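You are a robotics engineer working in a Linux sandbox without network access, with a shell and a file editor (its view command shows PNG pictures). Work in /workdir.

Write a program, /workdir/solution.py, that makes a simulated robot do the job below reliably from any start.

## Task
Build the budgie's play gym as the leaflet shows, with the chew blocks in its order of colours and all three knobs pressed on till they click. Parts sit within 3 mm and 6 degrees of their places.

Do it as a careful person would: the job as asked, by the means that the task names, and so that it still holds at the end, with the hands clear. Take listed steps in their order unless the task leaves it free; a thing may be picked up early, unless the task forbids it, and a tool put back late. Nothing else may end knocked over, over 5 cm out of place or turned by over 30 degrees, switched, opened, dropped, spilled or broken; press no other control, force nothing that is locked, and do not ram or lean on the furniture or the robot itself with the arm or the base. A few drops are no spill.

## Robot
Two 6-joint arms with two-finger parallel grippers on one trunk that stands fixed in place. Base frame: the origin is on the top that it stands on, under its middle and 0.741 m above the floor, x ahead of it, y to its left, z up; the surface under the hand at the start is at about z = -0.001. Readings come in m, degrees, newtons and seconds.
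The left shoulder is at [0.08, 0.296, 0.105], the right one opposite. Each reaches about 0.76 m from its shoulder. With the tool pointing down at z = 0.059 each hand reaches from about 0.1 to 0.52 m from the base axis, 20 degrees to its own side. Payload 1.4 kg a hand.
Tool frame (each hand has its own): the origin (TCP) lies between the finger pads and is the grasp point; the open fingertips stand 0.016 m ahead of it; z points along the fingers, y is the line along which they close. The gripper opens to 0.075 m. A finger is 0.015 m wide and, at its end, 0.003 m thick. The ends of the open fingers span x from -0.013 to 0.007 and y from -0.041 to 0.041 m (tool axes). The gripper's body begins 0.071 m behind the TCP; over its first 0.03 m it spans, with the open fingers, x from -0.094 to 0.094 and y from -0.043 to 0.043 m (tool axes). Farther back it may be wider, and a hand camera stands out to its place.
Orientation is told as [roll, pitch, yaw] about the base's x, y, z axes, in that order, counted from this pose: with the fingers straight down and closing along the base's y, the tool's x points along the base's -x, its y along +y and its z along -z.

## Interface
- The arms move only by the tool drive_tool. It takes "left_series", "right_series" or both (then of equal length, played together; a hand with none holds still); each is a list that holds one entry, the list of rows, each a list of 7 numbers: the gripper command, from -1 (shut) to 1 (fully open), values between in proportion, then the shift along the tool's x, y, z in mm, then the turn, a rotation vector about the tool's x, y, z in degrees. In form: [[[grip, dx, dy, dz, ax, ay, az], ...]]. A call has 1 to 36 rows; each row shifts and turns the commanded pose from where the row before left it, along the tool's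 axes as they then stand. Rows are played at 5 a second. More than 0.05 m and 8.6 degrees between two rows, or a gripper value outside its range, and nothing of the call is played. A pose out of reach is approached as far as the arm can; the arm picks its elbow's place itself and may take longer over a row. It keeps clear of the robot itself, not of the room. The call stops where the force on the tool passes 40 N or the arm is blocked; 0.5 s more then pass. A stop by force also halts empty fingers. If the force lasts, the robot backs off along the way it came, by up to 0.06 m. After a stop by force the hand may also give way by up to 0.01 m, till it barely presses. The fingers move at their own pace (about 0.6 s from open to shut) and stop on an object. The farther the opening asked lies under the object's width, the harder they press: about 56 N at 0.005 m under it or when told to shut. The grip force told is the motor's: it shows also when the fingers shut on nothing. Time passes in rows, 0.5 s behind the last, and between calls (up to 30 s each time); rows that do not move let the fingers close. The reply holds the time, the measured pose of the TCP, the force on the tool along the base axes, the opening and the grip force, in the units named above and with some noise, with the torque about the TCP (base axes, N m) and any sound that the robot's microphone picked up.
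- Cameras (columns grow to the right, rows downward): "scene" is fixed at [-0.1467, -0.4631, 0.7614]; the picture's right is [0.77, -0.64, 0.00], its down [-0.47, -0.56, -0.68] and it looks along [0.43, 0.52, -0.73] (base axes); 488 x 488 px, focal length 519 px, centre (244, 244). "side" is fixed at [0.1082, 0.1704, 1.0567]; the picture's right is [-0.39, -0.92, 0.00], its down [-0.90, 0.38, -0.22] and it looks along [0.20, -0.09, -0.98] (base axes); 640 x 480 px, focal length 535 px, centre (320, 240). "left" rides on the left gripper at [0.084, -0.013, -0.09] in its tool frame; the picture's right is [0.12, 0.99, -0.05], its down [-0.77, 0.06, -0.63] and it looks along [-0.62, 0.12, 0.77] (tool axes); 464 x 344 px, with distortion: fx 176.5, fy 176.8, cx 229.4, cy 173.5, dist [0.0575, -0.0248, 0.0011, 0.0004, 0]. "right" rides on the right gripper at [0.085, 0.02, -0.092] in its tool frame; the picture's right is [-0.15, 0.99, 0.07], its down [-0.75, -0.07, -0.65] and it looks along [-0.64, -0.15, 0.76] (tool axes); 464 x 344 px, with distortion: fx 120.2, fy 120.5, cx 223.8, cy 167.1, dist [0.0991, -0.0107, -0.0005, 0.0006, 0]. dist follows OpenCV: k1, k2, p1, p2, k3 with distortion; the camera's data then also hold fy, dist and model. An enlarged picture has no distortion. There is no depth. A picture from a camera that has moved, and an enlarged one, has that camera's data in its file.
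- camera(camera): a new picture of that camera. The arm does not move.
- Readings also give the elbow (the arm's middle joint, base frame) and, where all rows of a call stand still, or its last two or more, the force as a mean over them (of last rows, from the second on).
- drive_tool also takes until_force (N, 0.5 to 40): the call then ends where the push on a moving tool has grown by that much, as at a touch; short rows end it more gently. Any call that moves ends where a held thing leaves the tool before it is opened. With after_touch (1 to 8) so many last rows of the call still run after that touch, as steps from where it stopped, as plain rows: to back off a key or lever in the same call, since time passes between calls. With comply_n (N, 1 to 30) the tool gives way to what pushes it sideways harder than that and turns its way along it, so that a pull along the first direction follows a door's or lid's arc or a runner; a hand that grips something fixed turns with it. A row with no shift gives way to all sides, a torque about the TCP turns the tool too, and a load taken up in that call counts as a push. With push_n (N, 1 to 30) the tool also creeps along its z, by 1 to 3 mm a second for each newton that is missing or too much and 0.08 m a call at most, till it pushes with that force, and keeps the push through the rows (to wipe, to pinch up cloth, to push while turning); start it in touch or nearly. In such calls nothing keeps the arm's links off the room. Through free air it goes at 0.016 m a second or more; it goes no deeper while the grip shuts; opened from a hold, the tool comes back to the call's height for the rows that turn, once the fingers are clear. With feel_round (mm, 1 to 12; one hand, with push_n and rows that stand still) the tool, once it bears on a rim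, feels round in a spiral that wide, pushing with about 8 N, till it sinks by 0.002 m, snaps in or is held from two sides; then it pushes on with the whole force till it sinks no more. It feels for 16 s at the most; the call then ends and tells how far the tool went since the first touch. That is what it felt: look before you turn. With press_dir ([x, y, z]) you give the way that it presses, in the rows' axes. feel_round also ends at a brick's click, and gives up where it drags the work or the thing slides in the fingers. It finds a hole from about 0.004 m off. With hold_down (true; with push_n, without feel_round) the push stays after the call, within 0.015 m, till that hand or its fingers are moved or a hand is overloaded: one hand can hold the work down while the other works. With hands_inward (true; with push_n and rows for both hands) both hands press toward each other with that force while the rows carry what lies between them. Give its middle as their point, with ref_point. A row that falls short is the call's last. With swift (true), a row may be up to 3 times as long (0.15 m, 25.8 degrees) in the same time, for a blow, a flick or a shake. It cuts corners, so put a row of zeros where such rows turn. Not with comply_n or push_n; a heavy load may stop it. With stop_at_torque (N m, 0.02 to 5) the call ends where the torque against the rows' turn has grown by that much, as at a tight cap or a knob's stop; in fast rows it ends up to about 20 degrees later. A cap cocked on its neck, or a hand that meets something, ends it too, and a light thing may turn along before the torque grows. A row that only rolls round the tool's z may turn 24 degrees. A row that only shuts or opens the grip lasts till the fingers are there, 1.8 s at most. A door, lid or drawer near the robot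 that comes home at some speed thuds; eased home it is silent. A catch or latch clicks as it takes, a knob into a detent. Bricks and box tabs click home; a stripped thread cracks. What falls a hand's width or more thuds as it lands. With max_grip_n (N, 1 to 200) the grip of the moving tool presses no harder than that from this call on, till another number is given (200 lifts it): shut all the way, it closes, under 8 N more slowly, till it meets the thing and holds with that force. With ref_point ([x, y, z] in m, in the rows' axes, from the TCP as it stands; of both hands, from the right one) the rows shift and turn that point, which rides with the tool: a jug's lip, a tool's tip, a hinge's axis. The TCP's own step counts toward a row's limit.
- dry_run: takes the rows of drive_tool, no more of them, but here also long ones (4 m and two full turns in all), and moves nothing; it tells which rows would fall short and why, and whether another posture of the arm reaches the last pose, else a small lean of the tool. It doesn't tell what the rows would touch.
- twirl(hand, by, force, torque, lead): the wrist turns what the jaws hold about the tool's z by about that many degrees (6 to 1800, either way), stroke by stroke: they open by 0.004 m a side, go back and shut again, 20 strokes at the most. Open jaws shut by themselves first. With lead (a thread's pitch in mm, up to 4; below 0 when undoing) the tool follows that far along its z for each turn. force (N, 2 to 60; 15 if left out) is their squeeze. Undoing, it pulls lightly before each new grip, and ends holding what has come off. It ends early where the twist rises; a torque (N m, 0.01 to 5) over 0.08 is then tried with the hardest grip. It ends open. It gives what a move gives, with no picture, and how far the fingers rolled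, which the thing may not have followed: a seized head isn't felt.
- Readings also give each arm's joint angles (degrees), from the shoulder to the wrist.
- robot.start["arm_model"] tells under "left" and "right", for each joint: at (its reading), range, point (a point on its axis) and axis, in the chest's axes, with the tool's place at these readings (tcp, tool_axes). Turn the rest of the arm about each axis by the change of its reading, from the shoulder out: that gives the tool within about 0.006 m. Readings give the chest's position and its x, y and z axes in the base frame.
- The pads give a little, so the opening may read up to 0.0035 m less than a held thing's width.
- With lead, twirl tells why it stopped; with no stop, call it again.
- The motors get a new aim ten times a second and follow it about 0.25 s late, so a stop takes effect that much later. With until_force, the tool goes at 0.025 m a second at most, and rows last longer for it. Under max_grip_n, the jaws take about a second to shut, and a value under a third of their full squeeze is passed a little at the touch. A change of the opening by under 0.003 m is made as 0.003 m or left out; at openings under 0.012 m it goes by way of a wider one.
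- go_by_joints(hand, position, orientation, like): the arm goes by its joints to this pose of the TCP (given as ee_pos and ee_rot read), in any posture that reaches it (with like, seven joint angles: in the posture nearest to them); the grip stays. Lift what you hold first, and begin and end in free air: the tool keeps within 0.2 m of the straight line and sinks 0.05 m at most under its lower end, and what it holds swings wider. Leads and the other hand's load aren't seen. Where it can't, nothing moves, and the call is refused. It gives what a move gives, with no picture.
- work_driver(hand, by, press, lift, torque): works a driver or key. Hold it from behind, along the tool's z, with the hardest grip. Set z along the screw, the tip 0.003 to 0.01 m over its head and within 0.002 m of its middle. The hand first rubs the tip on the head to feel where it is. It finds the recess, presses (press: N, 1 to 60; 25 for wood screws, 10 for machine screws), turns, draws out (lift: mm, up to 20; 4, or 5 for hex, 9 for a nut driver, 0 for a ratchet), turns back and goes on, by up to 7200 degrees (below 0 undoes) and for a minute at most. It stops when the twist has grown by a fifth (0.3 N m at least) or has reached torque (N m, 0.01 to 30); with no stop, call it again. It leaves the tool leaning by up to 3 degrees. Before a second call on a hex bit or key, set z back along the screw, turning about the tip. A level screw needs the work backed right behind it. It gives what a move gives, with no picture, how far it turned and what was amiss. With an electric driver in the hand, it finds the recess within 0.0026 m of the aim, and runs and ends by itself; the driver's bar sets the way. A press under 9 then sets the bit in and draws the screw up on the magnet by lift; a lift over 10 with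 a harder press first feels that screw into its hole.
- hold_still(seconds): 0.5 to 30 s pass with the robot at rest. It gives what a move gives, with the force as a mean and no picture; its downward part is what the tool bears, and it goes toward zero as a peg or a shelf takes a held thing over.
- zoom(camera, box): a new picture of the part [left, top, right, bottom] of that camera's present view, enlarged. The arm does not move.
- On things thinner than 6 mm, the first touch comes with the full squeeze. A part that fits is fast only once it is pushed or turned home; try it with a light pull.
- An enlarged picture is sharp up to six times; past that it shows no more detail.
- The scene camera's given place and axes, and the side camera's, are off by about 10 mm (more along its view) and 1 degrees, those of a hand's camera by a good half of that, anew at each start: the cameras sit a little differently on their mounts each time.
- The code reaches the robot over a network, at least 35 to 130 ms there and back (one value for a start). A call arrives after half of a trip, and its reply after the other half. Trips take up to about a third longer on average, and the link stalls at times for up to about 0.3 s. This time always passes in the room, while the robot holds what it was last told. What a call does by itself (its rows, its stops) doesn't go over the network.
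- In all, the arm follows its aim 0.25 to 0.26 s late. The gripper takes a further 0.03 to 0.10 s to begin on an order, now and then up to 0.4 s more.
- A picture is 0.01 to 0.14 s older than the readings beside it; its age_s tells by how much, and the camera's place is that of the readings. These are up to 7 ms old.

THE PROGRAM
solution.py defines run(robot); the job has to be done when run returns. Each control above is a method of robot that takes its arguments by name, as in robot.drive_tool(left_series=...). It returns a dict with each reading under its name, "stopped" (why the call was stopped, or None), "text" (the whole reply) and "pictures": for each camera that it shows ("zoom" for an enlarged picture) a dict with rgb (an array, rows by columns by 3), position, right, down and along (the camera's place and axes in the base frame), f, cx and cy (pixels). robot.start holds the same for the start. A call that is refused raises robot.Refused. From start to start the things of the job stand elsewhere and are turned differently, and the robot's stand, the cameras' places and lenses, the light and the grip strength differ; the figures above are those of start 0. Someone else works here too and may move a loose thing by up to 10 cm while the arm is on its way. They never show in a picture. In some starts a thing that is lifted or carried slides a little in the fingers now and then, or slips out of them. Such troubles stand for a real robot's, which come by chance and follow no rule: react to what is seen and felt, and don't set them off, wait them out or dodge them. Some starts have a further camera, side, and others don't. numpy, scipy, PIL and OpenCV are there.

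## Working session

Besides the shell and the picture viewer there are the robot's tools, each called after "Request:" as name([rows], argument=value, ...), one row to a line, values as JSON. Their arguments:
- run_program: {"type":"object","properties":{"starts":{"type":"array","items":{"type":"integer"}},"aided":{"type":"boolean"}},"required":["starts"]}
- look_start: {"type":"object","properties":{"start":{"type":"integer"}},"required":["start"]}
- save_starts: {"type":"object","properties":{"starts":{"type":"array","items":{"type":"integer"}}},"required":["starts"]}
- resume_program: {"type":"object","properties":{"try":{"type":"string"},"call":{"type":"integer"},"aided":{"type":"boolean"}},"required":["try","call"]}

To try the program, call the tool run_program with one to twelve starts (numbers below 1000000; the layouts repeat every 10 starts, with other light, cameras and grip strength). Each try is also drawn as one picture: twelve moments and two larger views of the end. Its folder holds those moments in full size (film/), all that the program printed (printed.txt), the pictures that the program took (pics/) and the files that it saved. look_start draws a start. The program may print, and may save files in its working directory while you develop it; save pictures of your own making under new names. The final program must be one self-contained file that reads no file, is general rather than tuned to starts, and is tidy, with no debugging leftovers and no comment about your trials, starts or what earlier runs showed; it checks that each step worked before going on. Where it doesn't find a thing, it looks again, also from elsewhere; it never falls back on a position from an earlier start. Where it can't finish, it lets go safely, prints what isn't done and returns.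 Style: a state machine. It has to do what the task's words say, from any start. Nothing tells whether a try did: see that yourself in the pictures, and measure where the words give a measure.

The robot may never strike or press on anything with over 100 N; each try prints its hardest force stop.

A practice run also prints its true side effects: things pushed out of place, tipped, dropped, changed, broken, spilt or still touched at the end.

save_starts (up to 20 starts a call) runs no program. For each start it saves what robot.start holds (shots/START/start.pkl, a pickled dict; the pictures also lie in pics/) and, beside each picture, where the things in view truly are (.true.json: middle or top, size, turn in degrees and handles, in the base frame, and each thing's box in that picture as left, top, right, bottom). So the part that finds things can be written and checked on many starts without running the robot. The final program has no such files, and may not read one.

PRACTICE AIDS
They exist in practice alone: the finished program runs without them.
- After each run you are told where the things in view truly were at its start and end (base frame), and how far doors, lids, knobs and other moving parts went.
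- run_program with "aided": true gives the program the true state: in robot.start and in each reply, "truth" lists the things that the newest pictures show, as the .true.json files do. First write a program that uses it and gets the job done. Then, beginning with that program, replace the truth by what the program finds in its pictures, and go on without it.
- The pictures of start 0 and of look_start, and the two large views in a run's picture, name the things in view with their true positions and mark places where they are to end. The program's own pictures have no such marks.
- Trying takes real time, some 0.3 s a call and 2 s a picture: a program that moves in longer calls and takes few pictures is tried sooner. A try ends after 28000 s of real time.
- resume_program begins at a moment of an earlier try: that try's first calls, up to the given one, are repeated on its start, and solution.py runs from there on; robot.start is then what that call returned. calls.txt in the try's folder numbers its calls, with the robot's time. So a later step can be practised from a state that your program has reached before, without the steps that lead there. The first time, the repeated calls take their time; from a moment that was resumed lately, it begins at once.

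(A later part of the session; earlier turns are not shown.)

```bash
cd /workdir && ls && wc -l src/*.py && cat lib.py && cat src/a_geom.py
```

```text
boardfits.pkl
boardfits2.pkl
colstat.py
dev0.py
dev1.py
devv.py
finit.pkl
kin.pkl
lib.py
mont.py
o1
o2
old
pics
runs
shots
solution.py
src
start0
v
views.pkl
  178 src/a_geom.py
  228 src/b_shapes.py
  298 src/c_vision.py
   77 src/d_rig.py
  125 src/e_arm.py
  906 total
import glob as _g
for _f in sorted(_g.glob('/workdir/src/*.py')): exec(compile(open(_f).read(),_f,'exec'))
import pickle,time,sys,json
np.set_printoptions(precision=2,suppress=True,linewidth=170)
import itertools
from dataclasses import dataclass, field

import cv2
import numpy as np
from scipy.optimize import least_squares
from scipy.spatial import ConvexHull
from scipy.spatial.transform import Rotation

MM = 1e-3
DEG = np.pi / 180
X, Y, Z = np.eye(3)
HANDS = ("left", "right")


# ---------------------------------------------------------------- poses

def norm(v):
    return np.linalg.norm(v, axis=-1)


def unit(v):
    v = np.asarray(v, float)
    return v / np.maximum(norm(v), 1e-12)[..., None]


def pose(shift=(0, 0, 0), turn=(0, 0, 0)):
    """4 x 4 pose from a position and a rotation vector."""
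    T = np.eye(4)
    T[:3, :3] = cv2.Rodrigues(np.array(turn, float))[0]
    T[:3, 3] = shift
    return T


def nudges(twists):
    """Poses from an array of (shift, rotation vector) rows."""
    T = np.tile(np.eye(4), (len(twists), 1, 1))
    T[:, :3, :3] = Rotation.from_rotvec(twists[:, 3:]).as_matrix()
    T[:, :3, 3] = twists[:, :3]
    return T


def spin(axis, angle):
    return pose(turn=np.asarray(axis) * angle)


def inverse(T):
    return np.linalg.inv(T)


def apply(T, points):
    """Points moved by one pose, or by each of a stack of poses."""
    shift = T[:3, 3] if T.ndim == 2 else T[..., None, :3, 3]
    return np.asarray(points) @ T[..., :3, :3].swapaxes(-1, -2) + shift


def rotvec(T):
    return Rotation.from_matrix(T[..., :3, :3]).as_rotvec()


def twist(T):
    return np.concatenate([T[..., :3, 3], rotvec(T)], -1)


def between(start, end, shares):
    """Poses on the straight way from one pose to another."""
    return start @ nudges(np.outer(shares, twist(inverse(start) @ end)))


def frame_from(origin, y, z):
    T = pose(origin)
    T[:3, :3] = np.c_[np.cross(y, z), y, z]
    return T


def adjoint(T):
    """Carries a small motion, told in the frame T, over to the frame that T is told in."""
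    A = np.zeros((6, 6))
    A[:3, :3] = A[3:, 3:] = T[:3, :3]
    A[:3, 3:] = np.cross(T[:3, 3], T[:3, :3].T).T
    return A


def spread(shift_mm, turn_deg):
    """Six standard deviations of a pose; each argument is one number or three."""
    return np.r_[np.ones(3) * shift_mm * MM, np.ones(3) * turn_deg * DEG]


def leeway(shift_mm, turn_deg, about=np.eye(4)):
    """How a frame may be off: a spread along the axes of `about`, as a matrix in the frame's own axes."""
    return adjoint(about) * spread(shift_mm, turn_deg)


def shifted(T, shift):
    return pose(shift) @ T


def wrap(angle):
    return (angle + np.pi) % (2 * np.pi) - np.pi


# ---------------------------------------------------------------- arm kinematics

ARM_BASE = {"left": np.array([0.06, 0.3, 0.105]), "right": np.array([0.06, -0.3, 0.105])}
SHOULDER, UPPER_ARM, FOREARM, FOREARM_BEND, WRIST = 0.02, 0.264, 0.25224, -0.24017, 0.074
TCP_FROM_WRIST = np.array([0.044, 0.0, 0.1663])
JOINT_LOW = np.array([-140, -88, 20, -88, -88, -118]) * DEG
JOINT_HIGH = np.array([140, 118, 175, 88, 88, 118]) * DEG
STIFFNESS = np.array([80, 80, 80, 10, 10, 10])
LINK_MASSES = (1.2, 0.9, 0.45, 0.4, 0.65)


def axis_turns(axis, angles):
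    """Rotation matrices about a coordinate axis, one for each angle."""
    i, j = (axis + 1) % 3, (axis + 2) % 3
    R = np.zeros(np.shape(angles) + (3, 3))
    R[..., axis, axis] = 1
    R[..., i, i] = R[..., j, j] = np.cos(angles)
    R[..., j, i] = np.sin(angles)
    R[..., i, j] = -np.sin(angles)
    return R


def arm_chain(hand, q):
    """Tool pose, joint points and joint axes for joint angles of shape (..., 6)."""
    q = np.asarray(q, float)
    heading = axis_turns(2, q[..., 0])
    outward, across, up = heading[..., 0], heading[..., 1], heading[..., 2]
    lean = np.cumsum(q[..., 1:4], axis=-1)
    points = [ARM_BASE[hand] + 0 * up, ARM_BASE[hand] + SHOULDER * outward]
    for k, (length, bend) in enumerate(((UPPER_ARM, 0), (FOREARM, FOREARM_BEND), (WRIST, 0))):
        angle = lean[..., k, None] + bend
        points.append(points[-1] + length * (np.sin(angle) * outward + np.cos(angle) * up))
    pitched = heading @ axis_turns(1, lean[..., 2])
    T = np.zeros(q.shape[:-1] + (4, 4))
    T[..., :3, :3] = pitched @ axis_turns(0, q[..., 4]) @ axis_turns(2, q[..., 5])
    T[..., :3, 3] = points[-1] + T[..., :3, :3] @ TCP_FROM_WRIST
    T[..., 3, 3] = 1
    axes = [up, across, across, across, pitched[..., 0], T[..., :3, 2]]
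    return T, np.stack(points + points[-1:], -2), np.stack(axes, -2)


def tool_pose(hand, q):
    return arm_chain(hand, q)[0]


def joints_for(hand, T):
    """Elbow-up joint angles for tool poses of shape (..., 4, 4), whether in range or not."""
    R = T[..., :3, :3]
    wrist = T[..., :3, 3] - R @ TCP_FROM_WRIST - ARM_BASE[hand]
    heading = np.arctan2(wrist[..., 1], wrist[..., 0])
    M = axis_turns(2, -heading) @ R
    pitch = np.arctan2(-M[..., 0, 2], -M[..., 2, 2]) + np.pi
    out = np.hypot(wrist[..., 0], wrist[..., 1]) - SHOULDER - WRIST * np.sin(pitch)
    up = wrist[..., 2] - WRIST * np.cos(pitch)
    cosine = (out ** 2 + up ** 2 - UPPER_ARM ** 2 - FOREARM ** 2) / (2 * UPPER_ARM * FOREARM)
    bend = np.arccos(np.clip(cosine, -1, 1))
    shoulder = np.arctan2(out, up) - np.arctan2(FOREARM * np.sin(bend), UPPER_ARM + FOREARM * np.cos(bend))
    elbow = bend - FOREARM_BEND
    return np.stack([heading, shoulder, elbow, wrap(pitch - shoulder - elbow),
                     -np.arcsin(np.clip(M[..., 1, 2], -1, 1)), np.arctan2(M[..., 1, 0], M[..., 1, 1])], -1)


def joint_room(q):
    """How far the tightest joint is from the end of its range; negative if beyond."""
    return np.minimum(q - JOINT_LOW, JOINT_HIGH - q).min(-1)


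def joint_torques(points, axes, where, force):
    """The torque that a force at a point on the hand puts on each joint."""
    return (axes * np.cross(where[..., None, :] - points, force)).sum(-1)


def weight_torques(hand, q):
    T, points, axes = arm_chain(hand, q)
    middles = [points[..., k:k + 2, :].mean(-2) for k in range(1, 5)] + [(T @ [-0.03, 0, -0.08, 1])[..., :3]]
    return sum(joint_torques(points, axes, middle, -9.81 * mass * Z) * (np.arange(6) <= link + 1)
               for link, (middle, mass) in enumerate(zip(middles, LINK_MASSES)))
```

```bash
cd /workdir && cat src/b_shapes.py
```

```text
# ---------------------------------------------------------------- shapes
# A piece is (edges, clouds). An edge holds its two ends and the normals of the faces beside it and
# serves to find the outline in a picture; the convex hulls of the clouds fill the piece's volume.

def corners(xs, ys, zs):
    return np.array(list(itertools.product(xs, ys, zs)), float)


def hull_piece(points):
    hull = ConvexHull(points)
    edges = []
    for i, (face, beside) in enumerate(zip(hull.simplices, hull.neighbors)):
        for k, j in enumerate(beside):
            mine, other = hull.equations[i, :3], hull.equations[j, :3]
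            if i < j and mine @ other < 0.9999:
                edges.append([*hull.points[np.delete(face, k)], mine, other])
    return np.array(edges), [hull.points]


def box_piece(xs, ys, zs, rounding=0.0):
    sharp = corners(xs, ys, zs)
    return hull_piece(sharp + np.sign(sharp.mean(0) - sharp) * rounding)[0], [sharp]


def revolved(profile, angles):
    r, z = np.asarray(profile, float).T[..., None]
    return np.stack([r * np.cos(angles), r * np.sin(angles), z + 0 * angles], -1)


def turned_piece(profile, runs=()):
    """A profile of (radius, height), with the air on its right, turned about z; runs index its convex stretches."""
    profile = np.array(profile, float)
    way = unit(np.diff(profile, axis=0))
    angles = np.linspace(0, 2 * np.pi, 48, endpoint=False)
    points = revolved(profile, angles)
    normals = revolved(way[:, ::-1] * [1, -1], angles + angles[1] / 2)
    lengthwise = np.stack([points[:-1], points[1:], normals, np.roll(normals, 1, 1)], 2)[np.abs(way[:, 1]) > 0.01]
    around = np.stack([points[1:-1], np.roll(points[1:-1], -1, 1), normals[:-1], normals[1:]], 2)
    convex = way[:-1, 0] * way[1:, 1] > way[:-1, 1] * way[1:, 0]
    outside = way[np.abs(way[:, 1]) > 0.01, 1] > 0
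    edges = np.vstack([lengthwise[outside].reshape(-1, 4, 3), around[convex].reshape(-1, 4, 3)])
    return edges, [revolved(profile[first:last + 1], angles[::3]).reshape(-1, 3) for first, last in runs]


def hole_rim(x, y, z, radius, bevel):
    return moved(turned_piece([(radius + 5, 0), (radius + 1.2 * bevel, 0), (radius, -bevel), (radius, -5)]), pose((x, y, z)))


def slot_rim(x, y, z, length, width, bevel):
    edges = []
    for along, across, a, b in ((X, Y, length / 2, width / 2), (Y, X, width / 2, length / 2)):
        for wall in (across, -across):
            for out, down, face in ((1.2 * bevel, 0, Z), (0, bevel, -wall)):
                middle = np.array([x, y, z - down]) + (b + out) * wall
                edges.append([middle - a * along, middle + a * along, face, unit(1.2 * Z - wall)])
    return np.array(edges), []


def rod_piece(start, end, radius):
    length = norm(np.subtract(end, start))
    way = np.subtract(end, start) / length
    lean = unit(np.cross(Z, way)) * np.arccos(np.clip(way[2], -1, 1)) if way[2] > -0.9999 else np.pi * X
    return moved(turned_piece([(radius, 0), (radius, length)], [(0, 1)]), pose(start, lean))


def loft_pieces(stations):
    """Frusta between rectangles, each given as (z, x from, x to, y from, y to)."""
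    rings = [corners((x0, x1), (y0, y1), (z,)) for z, x0, x1, y0, y1 in stations]
    pieces = [hull_piece(np.vstack(pair)) for pair in zip(rings, rings[1:])]
    return [(edges[(edges[:, 0, 2] != edges[:, 1, 2]) | (edges[:, 0, 2] == stations[0][0])], clouds) for edges, clouds in pieces]


def moved(piece, T):
    edges, clouds = piece
    edges = edges @ T[:3, :3].T
    edges[:, :2] += T[:3, 3]
    return edges, [apply(T, cloud) for cloud in clouds]


class Shape:
    """Pieces drawn in millimetres, joined and scaled to metres."""

    def __init__(self, pieces, scale=1.0):
        edges = np.vstack([piece[0] for piece in pieces])
        cuts = np.ceil(norm(edges[:, 1] - edges[:, 0]) / 8).astype(int)
        index = np.concatenate([np.arange(n) for n in cuts])[:, None]
        edges = np.repeat(edges, cuts, 0)
        self.run = (edges[:, 1] - edges[:, 0]) / np.repeat(cuts, cuts)[:, None] * scale * MM
        self.start = edges[:, 0] * scale * MM + index * self.run
        self.faces = edges[:, 2:]
        self.crease = (edges[:, 2] * edges[:, 3]).sum(1) < 0.75
        hulls = [ConvexHull(cloud * scale * MM) for piece in pieces for cloud in piece[1]]
        self.solids = [np.unique(hull.equations.round(6), axis=0) for hull in hulls]
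        self.points = np.vstack([hull.points[hull.vertices] for hull in hulls])
        self.low, self.high = self.points.min(0), self.points.max(0)
        self.middle = (self.low + self.high) / 2
        self.radius = norm(self.points - self.middle).max()
        self.box = corners(*zip(self.low, self.high))
        self.skin = self.start[np.unique(np.rint(self.start / (9 * MM)), axis=0, return_index=True)[1]]

    def distance(self, points):
        """How far points, in the shape's own frame, are outside it at least."""
        return np.min([(points @ planes[:, :3].T + planes[:, 3]).max(-1) for planes in self.solids], 0)

    def hides(self, eye, points, margin):
        """Whether the shape, grown by the margin, lies between the eye and each point."""
        hidden = np.zeros(len(points), bool)
        for planes in self.solids:
            gap = planes[:, :3] @ eye + planes[:, 3] - margin
            rate = (points - eye) @ planes[:, :3].T + 1e-12
            crossing = -gap / rate
            hidden |= np.where(rate < 0, crossing, 0).max(1, initial=0) < np.where(rate > 0, crossing, 1).min(1, initial=1)
        return hidden


# ---------------------------------------------------------------- the kit, in millimetres at its nominal size

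BOARD_TOP = 30
POST_HOLES, CHEW_HOLE, CUP_HOLE, SLOTS = ((-115, 58), (25, 58)), (100, 45), (92, -43), ((-55, -4), (-55, -64))
RACK_TOP = 24
RACK_HOLES, RACK_SLOTS = ((-60, -55), (0, -55), (60, -55)), ((0, 0), (0, 50))
NOTCHES, NOTCH_DEPTH = ((-36, 36), (0, 60), (36, 84)), 11
HOOK_HEIGHT, HOOK_RADIUS, WIRE_RADIUS, WIRE_SPAN = 86, 9.4, 1.4, 39
PAGE = pose((0, 0, 3), Y * 30 * DEG) @ frame_from((0, 0, 0), Z, -X)


def board_pieces():
    return ([box_piece((-140, 140), (-85, 85), (3, BOARD_TOP)), hole_rim(*CUP_HOLE, BOARD_TOP, 22.35, 0.8)]
            + [hole_rim(*hole, BOARD_TOP, 9.25, 0.8) for hole in (*POST_HOLES, CHEW_HOLE)]
            + [slot_rim(*slot, BOARD_TOP, 108.8, 10.6, 0.8) for slot in SLOTS])


def rack_pieces():
    return ([box_piece((-85, 85), (-80, 75), (0, RACK_TOP), 0.3)] + [hole_rim(*hole, RACK_TOP, 10.9, 0.3) for hole in RACK_HOLES]
            + [slot_rim(*slot, RACK_TOP, 112, 13.5, 0.3) for slot in RACK_SLOTS])


def leaflet_pieces():
    """The sheet with the lines that frame its pictures."""
    lines = [((-201.5, v), (201.5, v)) for v in (7.3, 94, 182, 269.5)]
    lines += [((u, 7.3), (u, 269.5)) for u in (-201.5, -121.5, 40.5, 201.5)] + [((u, 94), (u, 269.5)) for u in (-40.5, 121.5)]
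    lines += [((64, v), (177.5, v)) for v in (11, 79.5)] + [((u, 11), (u, 79.5)) for u in (64, 177.5)]
    printed = np.array([[(*a, 0), (*b, 0), Z, 0.5 * Z] for a, b in lines], float), []
    return [moved(piece, PAGE) for piece in (box_piece((-210, 210), (0, 300), (-2, 0)), printed)]


def side_pieces():
    rim, clouds, thick = [(-53.8, 0)], [], (-4.9, 4.9)
    for x, top in NOTCHES:
        left, right, floor = max(x - 18, -53.8), min(x + 18, 53.8), top - NOTCH_DEPTH
        rim += [(left, top), (x - 4.85, top), (x - 4.85, floor), (x + 4.85, floor), (x + 4.85, top), (right, top)]
        clouds += [corners(xs, thick, (0, z)) for xs, z in (((left, 53.8), floor), ((left, x - 4.85), top), ((x + 4.85, 53.8), top))]
    points = np.array([(x, 0, z) for x, z in rim + [(53.8, 0)]], float)
    normals = unit(np.cross(np.roll(points, -1, 0) - points, Y))
    edges = []
    for i, (here, there) in enumerate(zip(points, np.roll(points, -1, 0))):
        edges += [[here + y * Y, there + y * Y, normals[i], np.sign(y) * Y] for y in thick]
        if np.cross(normals[i - 1], normals[i])[1] > 0:
            edges.append([here + thick[0] * Y, here + thick[1] * Y, normals[i - 1], normals[i]])
    return [(np.array(edges), clouds)]


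def rung_pieces():
    upper = [(7, 21.5), (4.5, 24), (4.5, 41.1), (3.6, 42), (0, 42)]
    return [turned_piece([(r, -z) for r, z in upper[::-1]] + upper, [(1, 3), (3, 6), (6, 8)])]


def post_pieces(length, shoulder):
    return [turned_piece([(0, 0), (7.8, 0), (9, 1.2), (9, shoulder), (5, shoulder), (5, length - 1.2), (3.8, length), (0, length)],
                         [(1, 3), (4, 6)])]


def pierced_pieces(x, width, height):
    rim = hole_rim(x, 0, height / 2, 5.4, 0.75)
    return [box_piece((x - width / 2, x + width / 2), (-width / 2, width / 2), (-height / 2, height / 2), 0.25),
            rim, moved(rim, spin(X, np.pi))]


def beam_pieces():
    return pierced_pieces(70, 24, 12) + pierced_pieces(-70, 24, 12) + [rod_piece((-58, 0, 0), (58, 0, 0), 6)]


def cup_pieces():
    return [turned_piece([(0, 0), (20.7, 0), (22, 1.3), (22, 34), (18.7, 34), (18.7, 3)], [(1, 3)])]


def knob_pieces(radius, height):
    dome = [(radius, 0.77 * height), (0.81 * radius, 0.93 * height), (0.4 * radius, height), (0, height)]
    return [turned_piece([(0, 0), (radius - 0.3, 0), (radius, 0.3)] + dome, [(1, 5)]), moved(hole_rim(0, 0, 0, 5.2, 0.8), spin(X, np.pi))]


def swing_pieces():
    bar = turned_piece([(0, -45), (6, -45), (7, -44), (7, 44), (6, 45), (0, 45)], [(1, 4)])
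    hook = [(HOOK_RADIUS * np.cos(a), HOOK_HEIGHT + HOOK_RADIUS * np.sin(a)) for a in np.linspace(0, np.pi, 5)]
    path = [(0, 7), (0, 43), (HOOK_RADIUS, 63), *hook, (-HOOK_RADIUS, HOOK_HEIGHT - 5)]
    return [moved(bar, spin(Y, np.pi / 2))] + [
        rod_piece((x, *a), (x, *b), WIRE_RADIUS) for x in (-WIRE_SPAN, WIRE_SPAN) for a, b in zip(path, path[1:])]


# ---------------------------------------------------------------- the robot's own shapes, in millimetres

FINGER = np.array([(16, -5, 7, -0.15, 3), (-10.9, -28.6, 7, 0.75, 7.7), (-28, -45, 7, 1.93, 14.8), (-48, -97, 7, 3.1, 23.2)])
FINGERS = {side: Shape(loft_pieces(FINGER * [1, 1, 1, side, side])) for side in (1, -1)}
SLIDES = {side: Shape([box_piece((-97, 8), sorted((3 * side, 28 * side)), (-75, -48))]) for side in (1, -1)}
PALM = Shape([box_piece((-97, 8), (-43, 43), (-82, -58)), rod_piece((-44, 0, -200), (-44, 0, -82), 33)])
CAMERA = Shape([box_piece((-14, 14), (-14, 14), (-28, -2))])
LIMBS = [Shape([box_piece((-38, 38), (-38, 38), (-35, length + 35))]) for length in (264, 252, 74)]
ARM_FOOT = Shape([box_piece((-45, 45), (-115, 115), (-115, -98)), rod_piece((0, 0, -105), (0, 0, 45), 55)])
POLE = Shape([rod_piece((0, 0, -10), (0, 0, 110), 62), rod_piece((0, 0, 110), (0, 0, 900), 30)])


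def hand_balls():
    """Balls that fill the gripper, as rows of x, y, z, radius and the share of the opening that adds to y."""
    balls = [(x, y, -70, 14, 0) for x in (-4, -30, -58, -85) for y in (-30, 0, 30)]
    balls += [(-44, 0, -105, 34, 0), (-44, 0, -135, 34, 0)] + [(x, 0, -104, 12, 0) for x in (5, 25, 45)]
    for side in (1, -1):
        balls += [(x, 15 * side, -58, 14, side / 2) for x in (-5, -31, -58, -85)]
        for z in (14.3, 9, 3, -4, -12, -21, -32, -44):
            back, front, inner, outer = (np.interp(-z, -FINGER[:, 0], FINGER[:, k]) for k in range(1, 5))
            r = (outer - inner) / 2
            xs = np.linspace(back + 1.3 * r, front - r, 1 + int((front - back) / max(5.5, 2.6 * r)))
            balls += [(x, side * (inner + r), z, r, side / 2) for x in xs]
    return np.array(balls) * [MM, MM, MM, MM, 1]


HAND_BALLS = hand_balls()
```

```bash
cd /workdir && cat src/c_vision.py
```

```text
# ---------------------------------------------------------------- seeing: models fitted to the edges in pictures

COLOURS = {  # hue from, to; saturation from, to
    "wood": (20, 48, 0.30, 0.72), "rack": (-5, 26, 0.30, 0.75), "orange": (12, 34, 0.64, 1), "yellow": (36, 62, 0.58, 1),
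    "green": (95, 155, 0.38, 1), "blue": (200, 236, 0.36, 1), "purple": (248, 305, 0.28, 1), "pink": (315, 365, 0.28, 0.60),
    "red": (342, 374, 0.62, 1), "white": (-180, 540, 0, 0.24)}
TONES = (np.arange(256, dtype=np.float32) / 255) ** 1.7
SLANTS = 8
CHANCE = np.random.default_rng(0)


class Frame:
    """Something with a pose in the base frame that a fit may correct."""

    def __init__(self, T):
        self.T = T


class Body(Frame):
    def __init__(self, name, shape, T=None, colour=None, margin=0.0):
        super().__init__(T)
        self.name, self.shape, self.colour, self.margin = name, shape, colour, margin

    @property
    def middle(self):
        return apply(self.T, self.shape.middle)

    @property
    def box(self):
        return apply(self.T, self.shape.box)


def hidden_by(bodies, eye, points, own=None):
    """Which of the points the bodies hide from the eye."""
    hidden = np.zeros(len(points), bool)
    rays = points - eye
    for body in bodies:
        nearest = np.clip(rays @ (body.middle - eye) / (rays * rays).sum(1), 0, 1)
        near = ~hidden & (norm(eye + nearest[:, None] * rays - body.middle) < body.shape.radius + body.margin)
        if near.any():
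            local = inverse(body.T)
            margin = -1.1 * MM if body is own else body.margin
            hidden[near] = body.shape.hides(apply(local, eye), apply(local, points[near]), margin)
    return hidden


class View:
    """A picture without distortion, taken by a camera that sits at `mount` on `frame`."""

    def __init__(self, picture, frame, mount=np.eye(4), blockers=()):
        self.rgb, self.f = picture["rgb"], picture["f"]
        self.centre = np.array([picture["cx"], picture["cy"]]) - 0.5
        self.size = np.array(self.rgb.shape[1::-1])
        self.frame, self.mount, self.blockers = frame, mount, list(blockers)
        self.tone = cv2.GaussianBlur(TONES[self.rgb], (0, 0), 0.7)
        self.hsv = cv2.cvtColor(cv2.GaussianBlur(self.rgb / np.float32(255), (0, 0), 0.9), cv2.COLOR_RGB2HSV)
        self.masks, self.gaps = {}, {}

    @property
    def T(self):
        return self.frame.T @ self.mount

    def pixels(self, seen):
        """Pixels of points given in the camera's frame."""
        return seen[..., :2] / np.maximum(seen[..., 2:], 1e-4) * self.f + self.centre

    def project(self, points):
        return self.pixels(apply(inverse(self.T), points))

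    def inside(self, pixels, border=3):
        return ((pixels >= border) & (pixels <= self.size - 1 - border)).all(-1)

    def rays(self, pixels):
        flat = (np.asarray(pixels, float) - self.centre) / self.f
        return np.concatenate([flat, np.ones_like(flat[..., :1])], -1) @ self.T[:3, :3].T

    def on_level(self, pixels, z):
        """Where the rays through the pixels come down to a height."""
        rays, eye = self.rays(pixels), self.T[:3, 3]
        return eye + rays * (z - eye[2]) / np.minimum(rays[..., 2:], -1e-3)

    def mask(self, colour):
        if colour not in self.masks:
            first, last, pale, deep = COLOURS[colour]
            hue, saturation, value = cv2.split(self.hsv)
            self.masks[colour] = (((hue - first) % 360 <= last - first) & (saturation >= pale) & (saturation <= deep)
                                  & (value > (0.3 if colour == "white" else 0.07))).astype(np.uint8)
        return self.masks[colour]

    def edge_gaps(self, colour):
        """For each slant of an edge, every pixel's distance to the next such edge that borders on the colour."""
        if colour not in self.gaps:
            contrast = 0.5 * np.log(self.tone + 0.04)
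            gx, gy = cv2.Sobel(contrast, -1, 1, 0), cv2.Sobel(contrast, -1, 0, 1)
            edges = cv2.Canny((gx * 125).astype(np.int16), (gy * 125).astype(np.int16), 18, 40, L2gradient=True) > 0
            if colour:
                edges &= cv2.dilate(self.mask(colour), np.ones((5, 5), np.uint8)) > 0
            slant = np.arctan2(2 * (gx * gy).sum(2), (gx * gx - gy * gy).sum(2)) / (2 * np.pi) * SLANTS
            self.gaps[colour] = np.stack([np.minimum(cv2.distanceTransform(
                (~(edges & (np.abs((slant - k + SLANTS / 2) % SLANTS - SLANTS / 2) < 0.95))).astype(np.uint8),
                cv2.DIST_L2, 3), 250).astype(np.uint8) for k in range(SLANTS)])
        return self.gaps[colour]


def sample(image, pixels):
    return cv2.remap(image, pixels.astype(np.float32), None, cv2.INTER_LINEAR, borderMode=cv2.BORDER_REPLICATE)


@dataclass
class Outline:
    """Points on the edges that a body shows in a view."""
    points: np.ndarray
    pixels: np.ndarray
    normals: np.ndarray
    depth: np.ndarray
    rim: np.ndarray


def outline(view, body, others=(), count=250):
    shape, to_camera = body.shape, inverse(view.T) @ body.T
    facing = np.einsum("ekj,ej->ek", shape.faces, inverse(to_camera)[:3, 3] - shape.start) > 0
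    rim = facing[:, 0] != facing[:, 1]
    edges = np.flatnonzero(rim | (facing[:, 0] & shape.crease))
    start = view.pixels(apply(to_camera, shape.start[edges]))
    run = view.pixels(apply(to_camera, shape.start[edges] + shape.run[edges])) - start
    ends = np.r_[0, np.cumsum(norm(run) * (view.inside(start, -20) & view.inside(start + run, -20)))]
    marks = np.arange(1, ends[-1], max(ends[-1] / count, 2))
    k = np.searchsorted(ends, marks) - 1
    points = shape.start[edges[k]] + ((marks - ends[k]) / np.diff(ends)[k])[:, None] * shape.run[edges[k]]
    seen = apply(to_camera, points)
    pixels, normals = view.pixels(seen), unit(run[k, ::-1] * [1, -1])
    outward = view.pixels(apply(to_camera, points + 0.1 * MM * shape.faces[edges[k]].sum(1))) - pixels
    normals *= np.where((outward * normals).sum(1) < 0, -1, 1)[:, None]
    keep = view.inside(pixels)
    bodies = [body, *view.blockers, *(other for other in others if other is not body)]
    keep[keep] = ~hidden_by(bodies, view.T[:3, 3], apply(body.T, points[keep]), body)
    return Outline(points[keep], pixels[keep], normals[keep], seen[keep, 2], rim[edges[k]][keep])


def edge_offsets(view, line, colour, reach):
    """For each outline point: the offset along its normal to the likeliest edge, and how clear that edge is."""
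    half = int(np.ceil(reach.max())) + 3
    steps = np.arange(-half, half + 0.1, 0.5)
    track = line.pixels[:, None] + steps[:, None] * line.normals[:, None]
    aside = 1.2 * (line.normals[:, ::-1] * [1, -1])[:, None]
    left, middle, right = (sample(view.tone, track + k * aside) for k in (-1, 0, 1))
    across = norm((left + middle + right)[:, 3:] - (left + middle + right)[:, :-3]) / 4.5
    along = norm((right - left)[:, 1:-2] + (right - left)[:, 2:-1]) / 4.8
    steps = steps[2:-3] + 0.25
    before, peak, after = across[:, :-2], across[:, 1:-1], across[:, 2:]
    level = 2 * (middle[:, 2:-3].mean(2) + 0.04)
    strength = np.maximum((peak - 1.5 * along[:, 1:-1]) / level - 0.012, 0) * (peak >= before) * (peak > after)
    clarity = strength / (strength + 0.04)
    if colour:
        tinted = cv2.dilate(sample(view.mask(colour), track - 2 * line.normals[:, None]), np.ones((1, 5), np.uint8))
        either = cv2.dilate(tinted, np.ones((1, 9), np.uint8), anchor=(0, 0))
        clarity = clarity * (0.3 + 0.7 * np.where(line.rim[:, None], tinted, either)[:, 2:-3])
    best = np.arange(len(peak)), (clarity * np.maximum(1 - (steps / (reach[:, None] + 1)) ** 2, 0) ** 2).argmax(1)
    fine = (before - after)[best] / np.minimum((before - 2 * peak + after)[best], -1e-6) / 4
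    return steps[best[1]] + np.clip(fine, -0.25, 0.25), clarity[best] * (best[1] > 0)


@dataclass
class Link:
    """What is known of a frame beforehand: its pose on its parent (the base, if none) and how sure that is."""
    frame: Frame
    leeway: np.ndarray
    parent: Frame = None
    mean: np.ndarray = None

    def __post_init__(self):
        if self.mean is None:
            self.mean = self.relative()

    def relative(self):
        return inverse(self.parent.T) @ self.frame.T if self.parent else self.frame.T


class Fit:
    """Moves the linked frames till the bodies' outlines lie on the edges in the views."""

    def __init__(self, pairs, links, others=(), stages=(2.0, 1.0, 0.5, 0.2, 0.0)):
        self.pairs, self.links, self.others = pairs, links, others
        self.slots = {link.frame: slice(6 * i, 6 * i + 6) for i, link in enumerate(links)}
        prior = self.priors()[0]
        doubt = np.linalg.inv(prior.T @ prior)
        for stage in stages:
            self.matches = [match for pair in pairs if (match := self.match(*pair, doubt * stage ** 2))]
            for _ in range(3):
                self.step()

    def priors(self):
        J, errors = np.zeros((6 * len(self.links),) * 2), []
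        for link in self.links:
            rows, weight = self.slots[link.frame], inverse(link.leeway)
            J[rows, rows] = weight
            if link.parent in self.slots:
                J[rows, self.slots[link.parent]] = -weight @ adjoint(inverse(link.relative()))
            errors.append(weight @ twist(inverse(link.relative()) @ link.mean))
        return J, np.concatenate(errors)

    def slopes(self, view, body, line):
        """The outline's pixels, and how they move along their normals as each frame moves."""
        to_camera = inverse(view.T) @ body.T
        seen = apply(to_camera, line.points)
        pull = np.c_[line.normals, -(line.normals * seen[:, :2]).sum(1) / seen[:, 2]] * view.f / seen[:, 2:]
        pull = pull @ to_camera[:3, :3]
        own = np.c_[pull, np.cross(line.points, pull)]
        J = np.zeros((len(seen), 6 * len(self.links)))
        if body in self.slots:
            J[:, self.slots[body]] += own
        if view.frame in self.slots:
            J[:, self.slots[view.frame]] -= own @ adjoint(inverse(body.T) @ view.frame.T)
        return view.pixels(seen), J

    def match(self, view, body, doubt):
        line = outline(view, body, self.others)
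        if len(line.points) < 8:
            return None
        J = self.slopes(view, body, line)[1]
        noise = np.hypot(0.35, 0.15 * MM * view.f / line.depth)
        reach = np.clip(np.sqrt(np.einsum("ij,jk,ik->i", J, doubt, J)) + 3 * noise, 1.5, 22)
        offsets, clarity = edge_offsets(view, line, body.colour, reach)
        return view, body, line, line.pixels + offsets[:, None] * line.normals, clarity, noise, reach

    def step(self):
        J, errors = self.priors()
        H, g = J.T @ J, J.T @ errors
        self.support = {}
        for view, body, line, found, clarity, noise, reach in self.matches:
            pixels, J = self.slopes(view, body, line)
            errors = ((found - pixels) * line.normals).sum(1)
            weights = clarity / (1 + (errors / (0.5 * reach)) ** 2) ** 2 / noise ** 2 * 0.15
            H, g = H + J.T @ (weights[:, None] * J), g + J.T @ (weights * errors)
            self.support[view, body] = (np.abs(errors) < 0.5 + 2 * noise) & (clarity > 0.2)
        self.covariance = np.linalg.inv(H)
        change = self.covariance @ g
        for frame, rows in self.slots.items():
            frame.T = frame.T @ pose(change[rows][:3], change[rows][3:])

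    def share(self, body, frame=None):
        """The share of a body's outline that lies on edges, in all views or in those taken from one frame."""
        hits = [hit for (view, seen), hit in self.support.items() if seen is body and frame in (None, view.frame)]
        return np.concatenate(hits).sum() / (sum(map(len, hits)) + 10) if hits else 0.0

    def doubt(self, frame, point, other=None):
        """The standard deviation of a point of a frame along its worst direction, relative to another frame."""
        J = np.zeros((3, len(self.covariance)))
        for node, sign in ((frame, 1), (other, -1)):
            if node in self.slots:
                J[:, self.slots[node]] = sign * adjoint(pose(-apply(frame.T, point)) @ node.T)[:3]
        return np.sqrt(np.linalg.eigvalsh(J @ self.covariance @ J.T)[-1])


def search(pairs, frame, starts, room, others=(), count=500):
    """Tries many poses of a frame around the starts and leaves it at the best; returns its misfit from 0 to 1."""

    def lines_at(T):
        frame.T = T
        lines = [(view, body, outline(view, body, others, 70)) for view, body in pairs]
        return [entry for entry in lines if len(entry[2].points) >= 8]

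    def misfit(poses, lines, blur):
        total, points = np.full(len(poses), 6.0), 10
        for view, body, line in lines:
            to_camera = inverse(view.T) @ poses if body is frame else inverse(poses @ view.mount) @ body.T
            pixels = view.pixels(apply(to_camera, line.points))
            if (view, body) not in scatter:
                scatter[view, body] = np.median(norm(pixels - pixels[0]))
            tolerance = np.clip(blur * scatter[view, body], 2.5, 30)
            slant = np.rint(np.arctan2(line.normals[:, 1], line.normals[:, 0]) / np.pi * SLANTS).astype(int) % SLANTS
            at = np.clip(np.rint(pixels), 0, view.size - 1).astype(int)
            gaps = np.minimum(view.edge_gaps(body.colour)[slant, at[..., 1], at[..., 0]] / tolerance, 1)
            total, points = total + np.where(view.inside(pixels, 0), gaps, 0.8).sum(1), points + len(slant)
        return total / points

    scatter, stiffness = {}, inverse(room @ room.T + leeway(2, 1) ** 2)
    tips = [(1.0, T, T) for T in starts]
    for width, keep in ((1.0, 8), (0.35, 5), (0.15, 3), (0.06, 2), (0.025, 1)):
        tried = []
        for _, T, origin in tips:
            number = count * max(1, 6 // len(tips)) if width == 1 else 200
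            poses = T @ nudges(np.vstack([np.zeros(6), CHANCE.normal(size=(number, 6)) @ room.T * width]))
            costs = misfit(poses, lines_at(T), 0.35 * width)
            away = twist(inverse(origin) @ poses)
            costs += 0.004 * (away @ stiffness * away).sum(1)
            tried += [(costs[i], poses[i], origin) for i in np.argsort(costs)[:max(1, keep // len(tips))]]
        tips = sorted(tried, key=lambda tip: tip[0])[:keep]
    frame.T = tips[0][1]
    return tips[0][0]


def camera_pose(picture):
    T = pose(picture["position"])
    T[:3, :3] = Rotation.from_matrix(np.c_[picture["right"], picture["down"], picture["along"]]).as_matrix()
    return T
```

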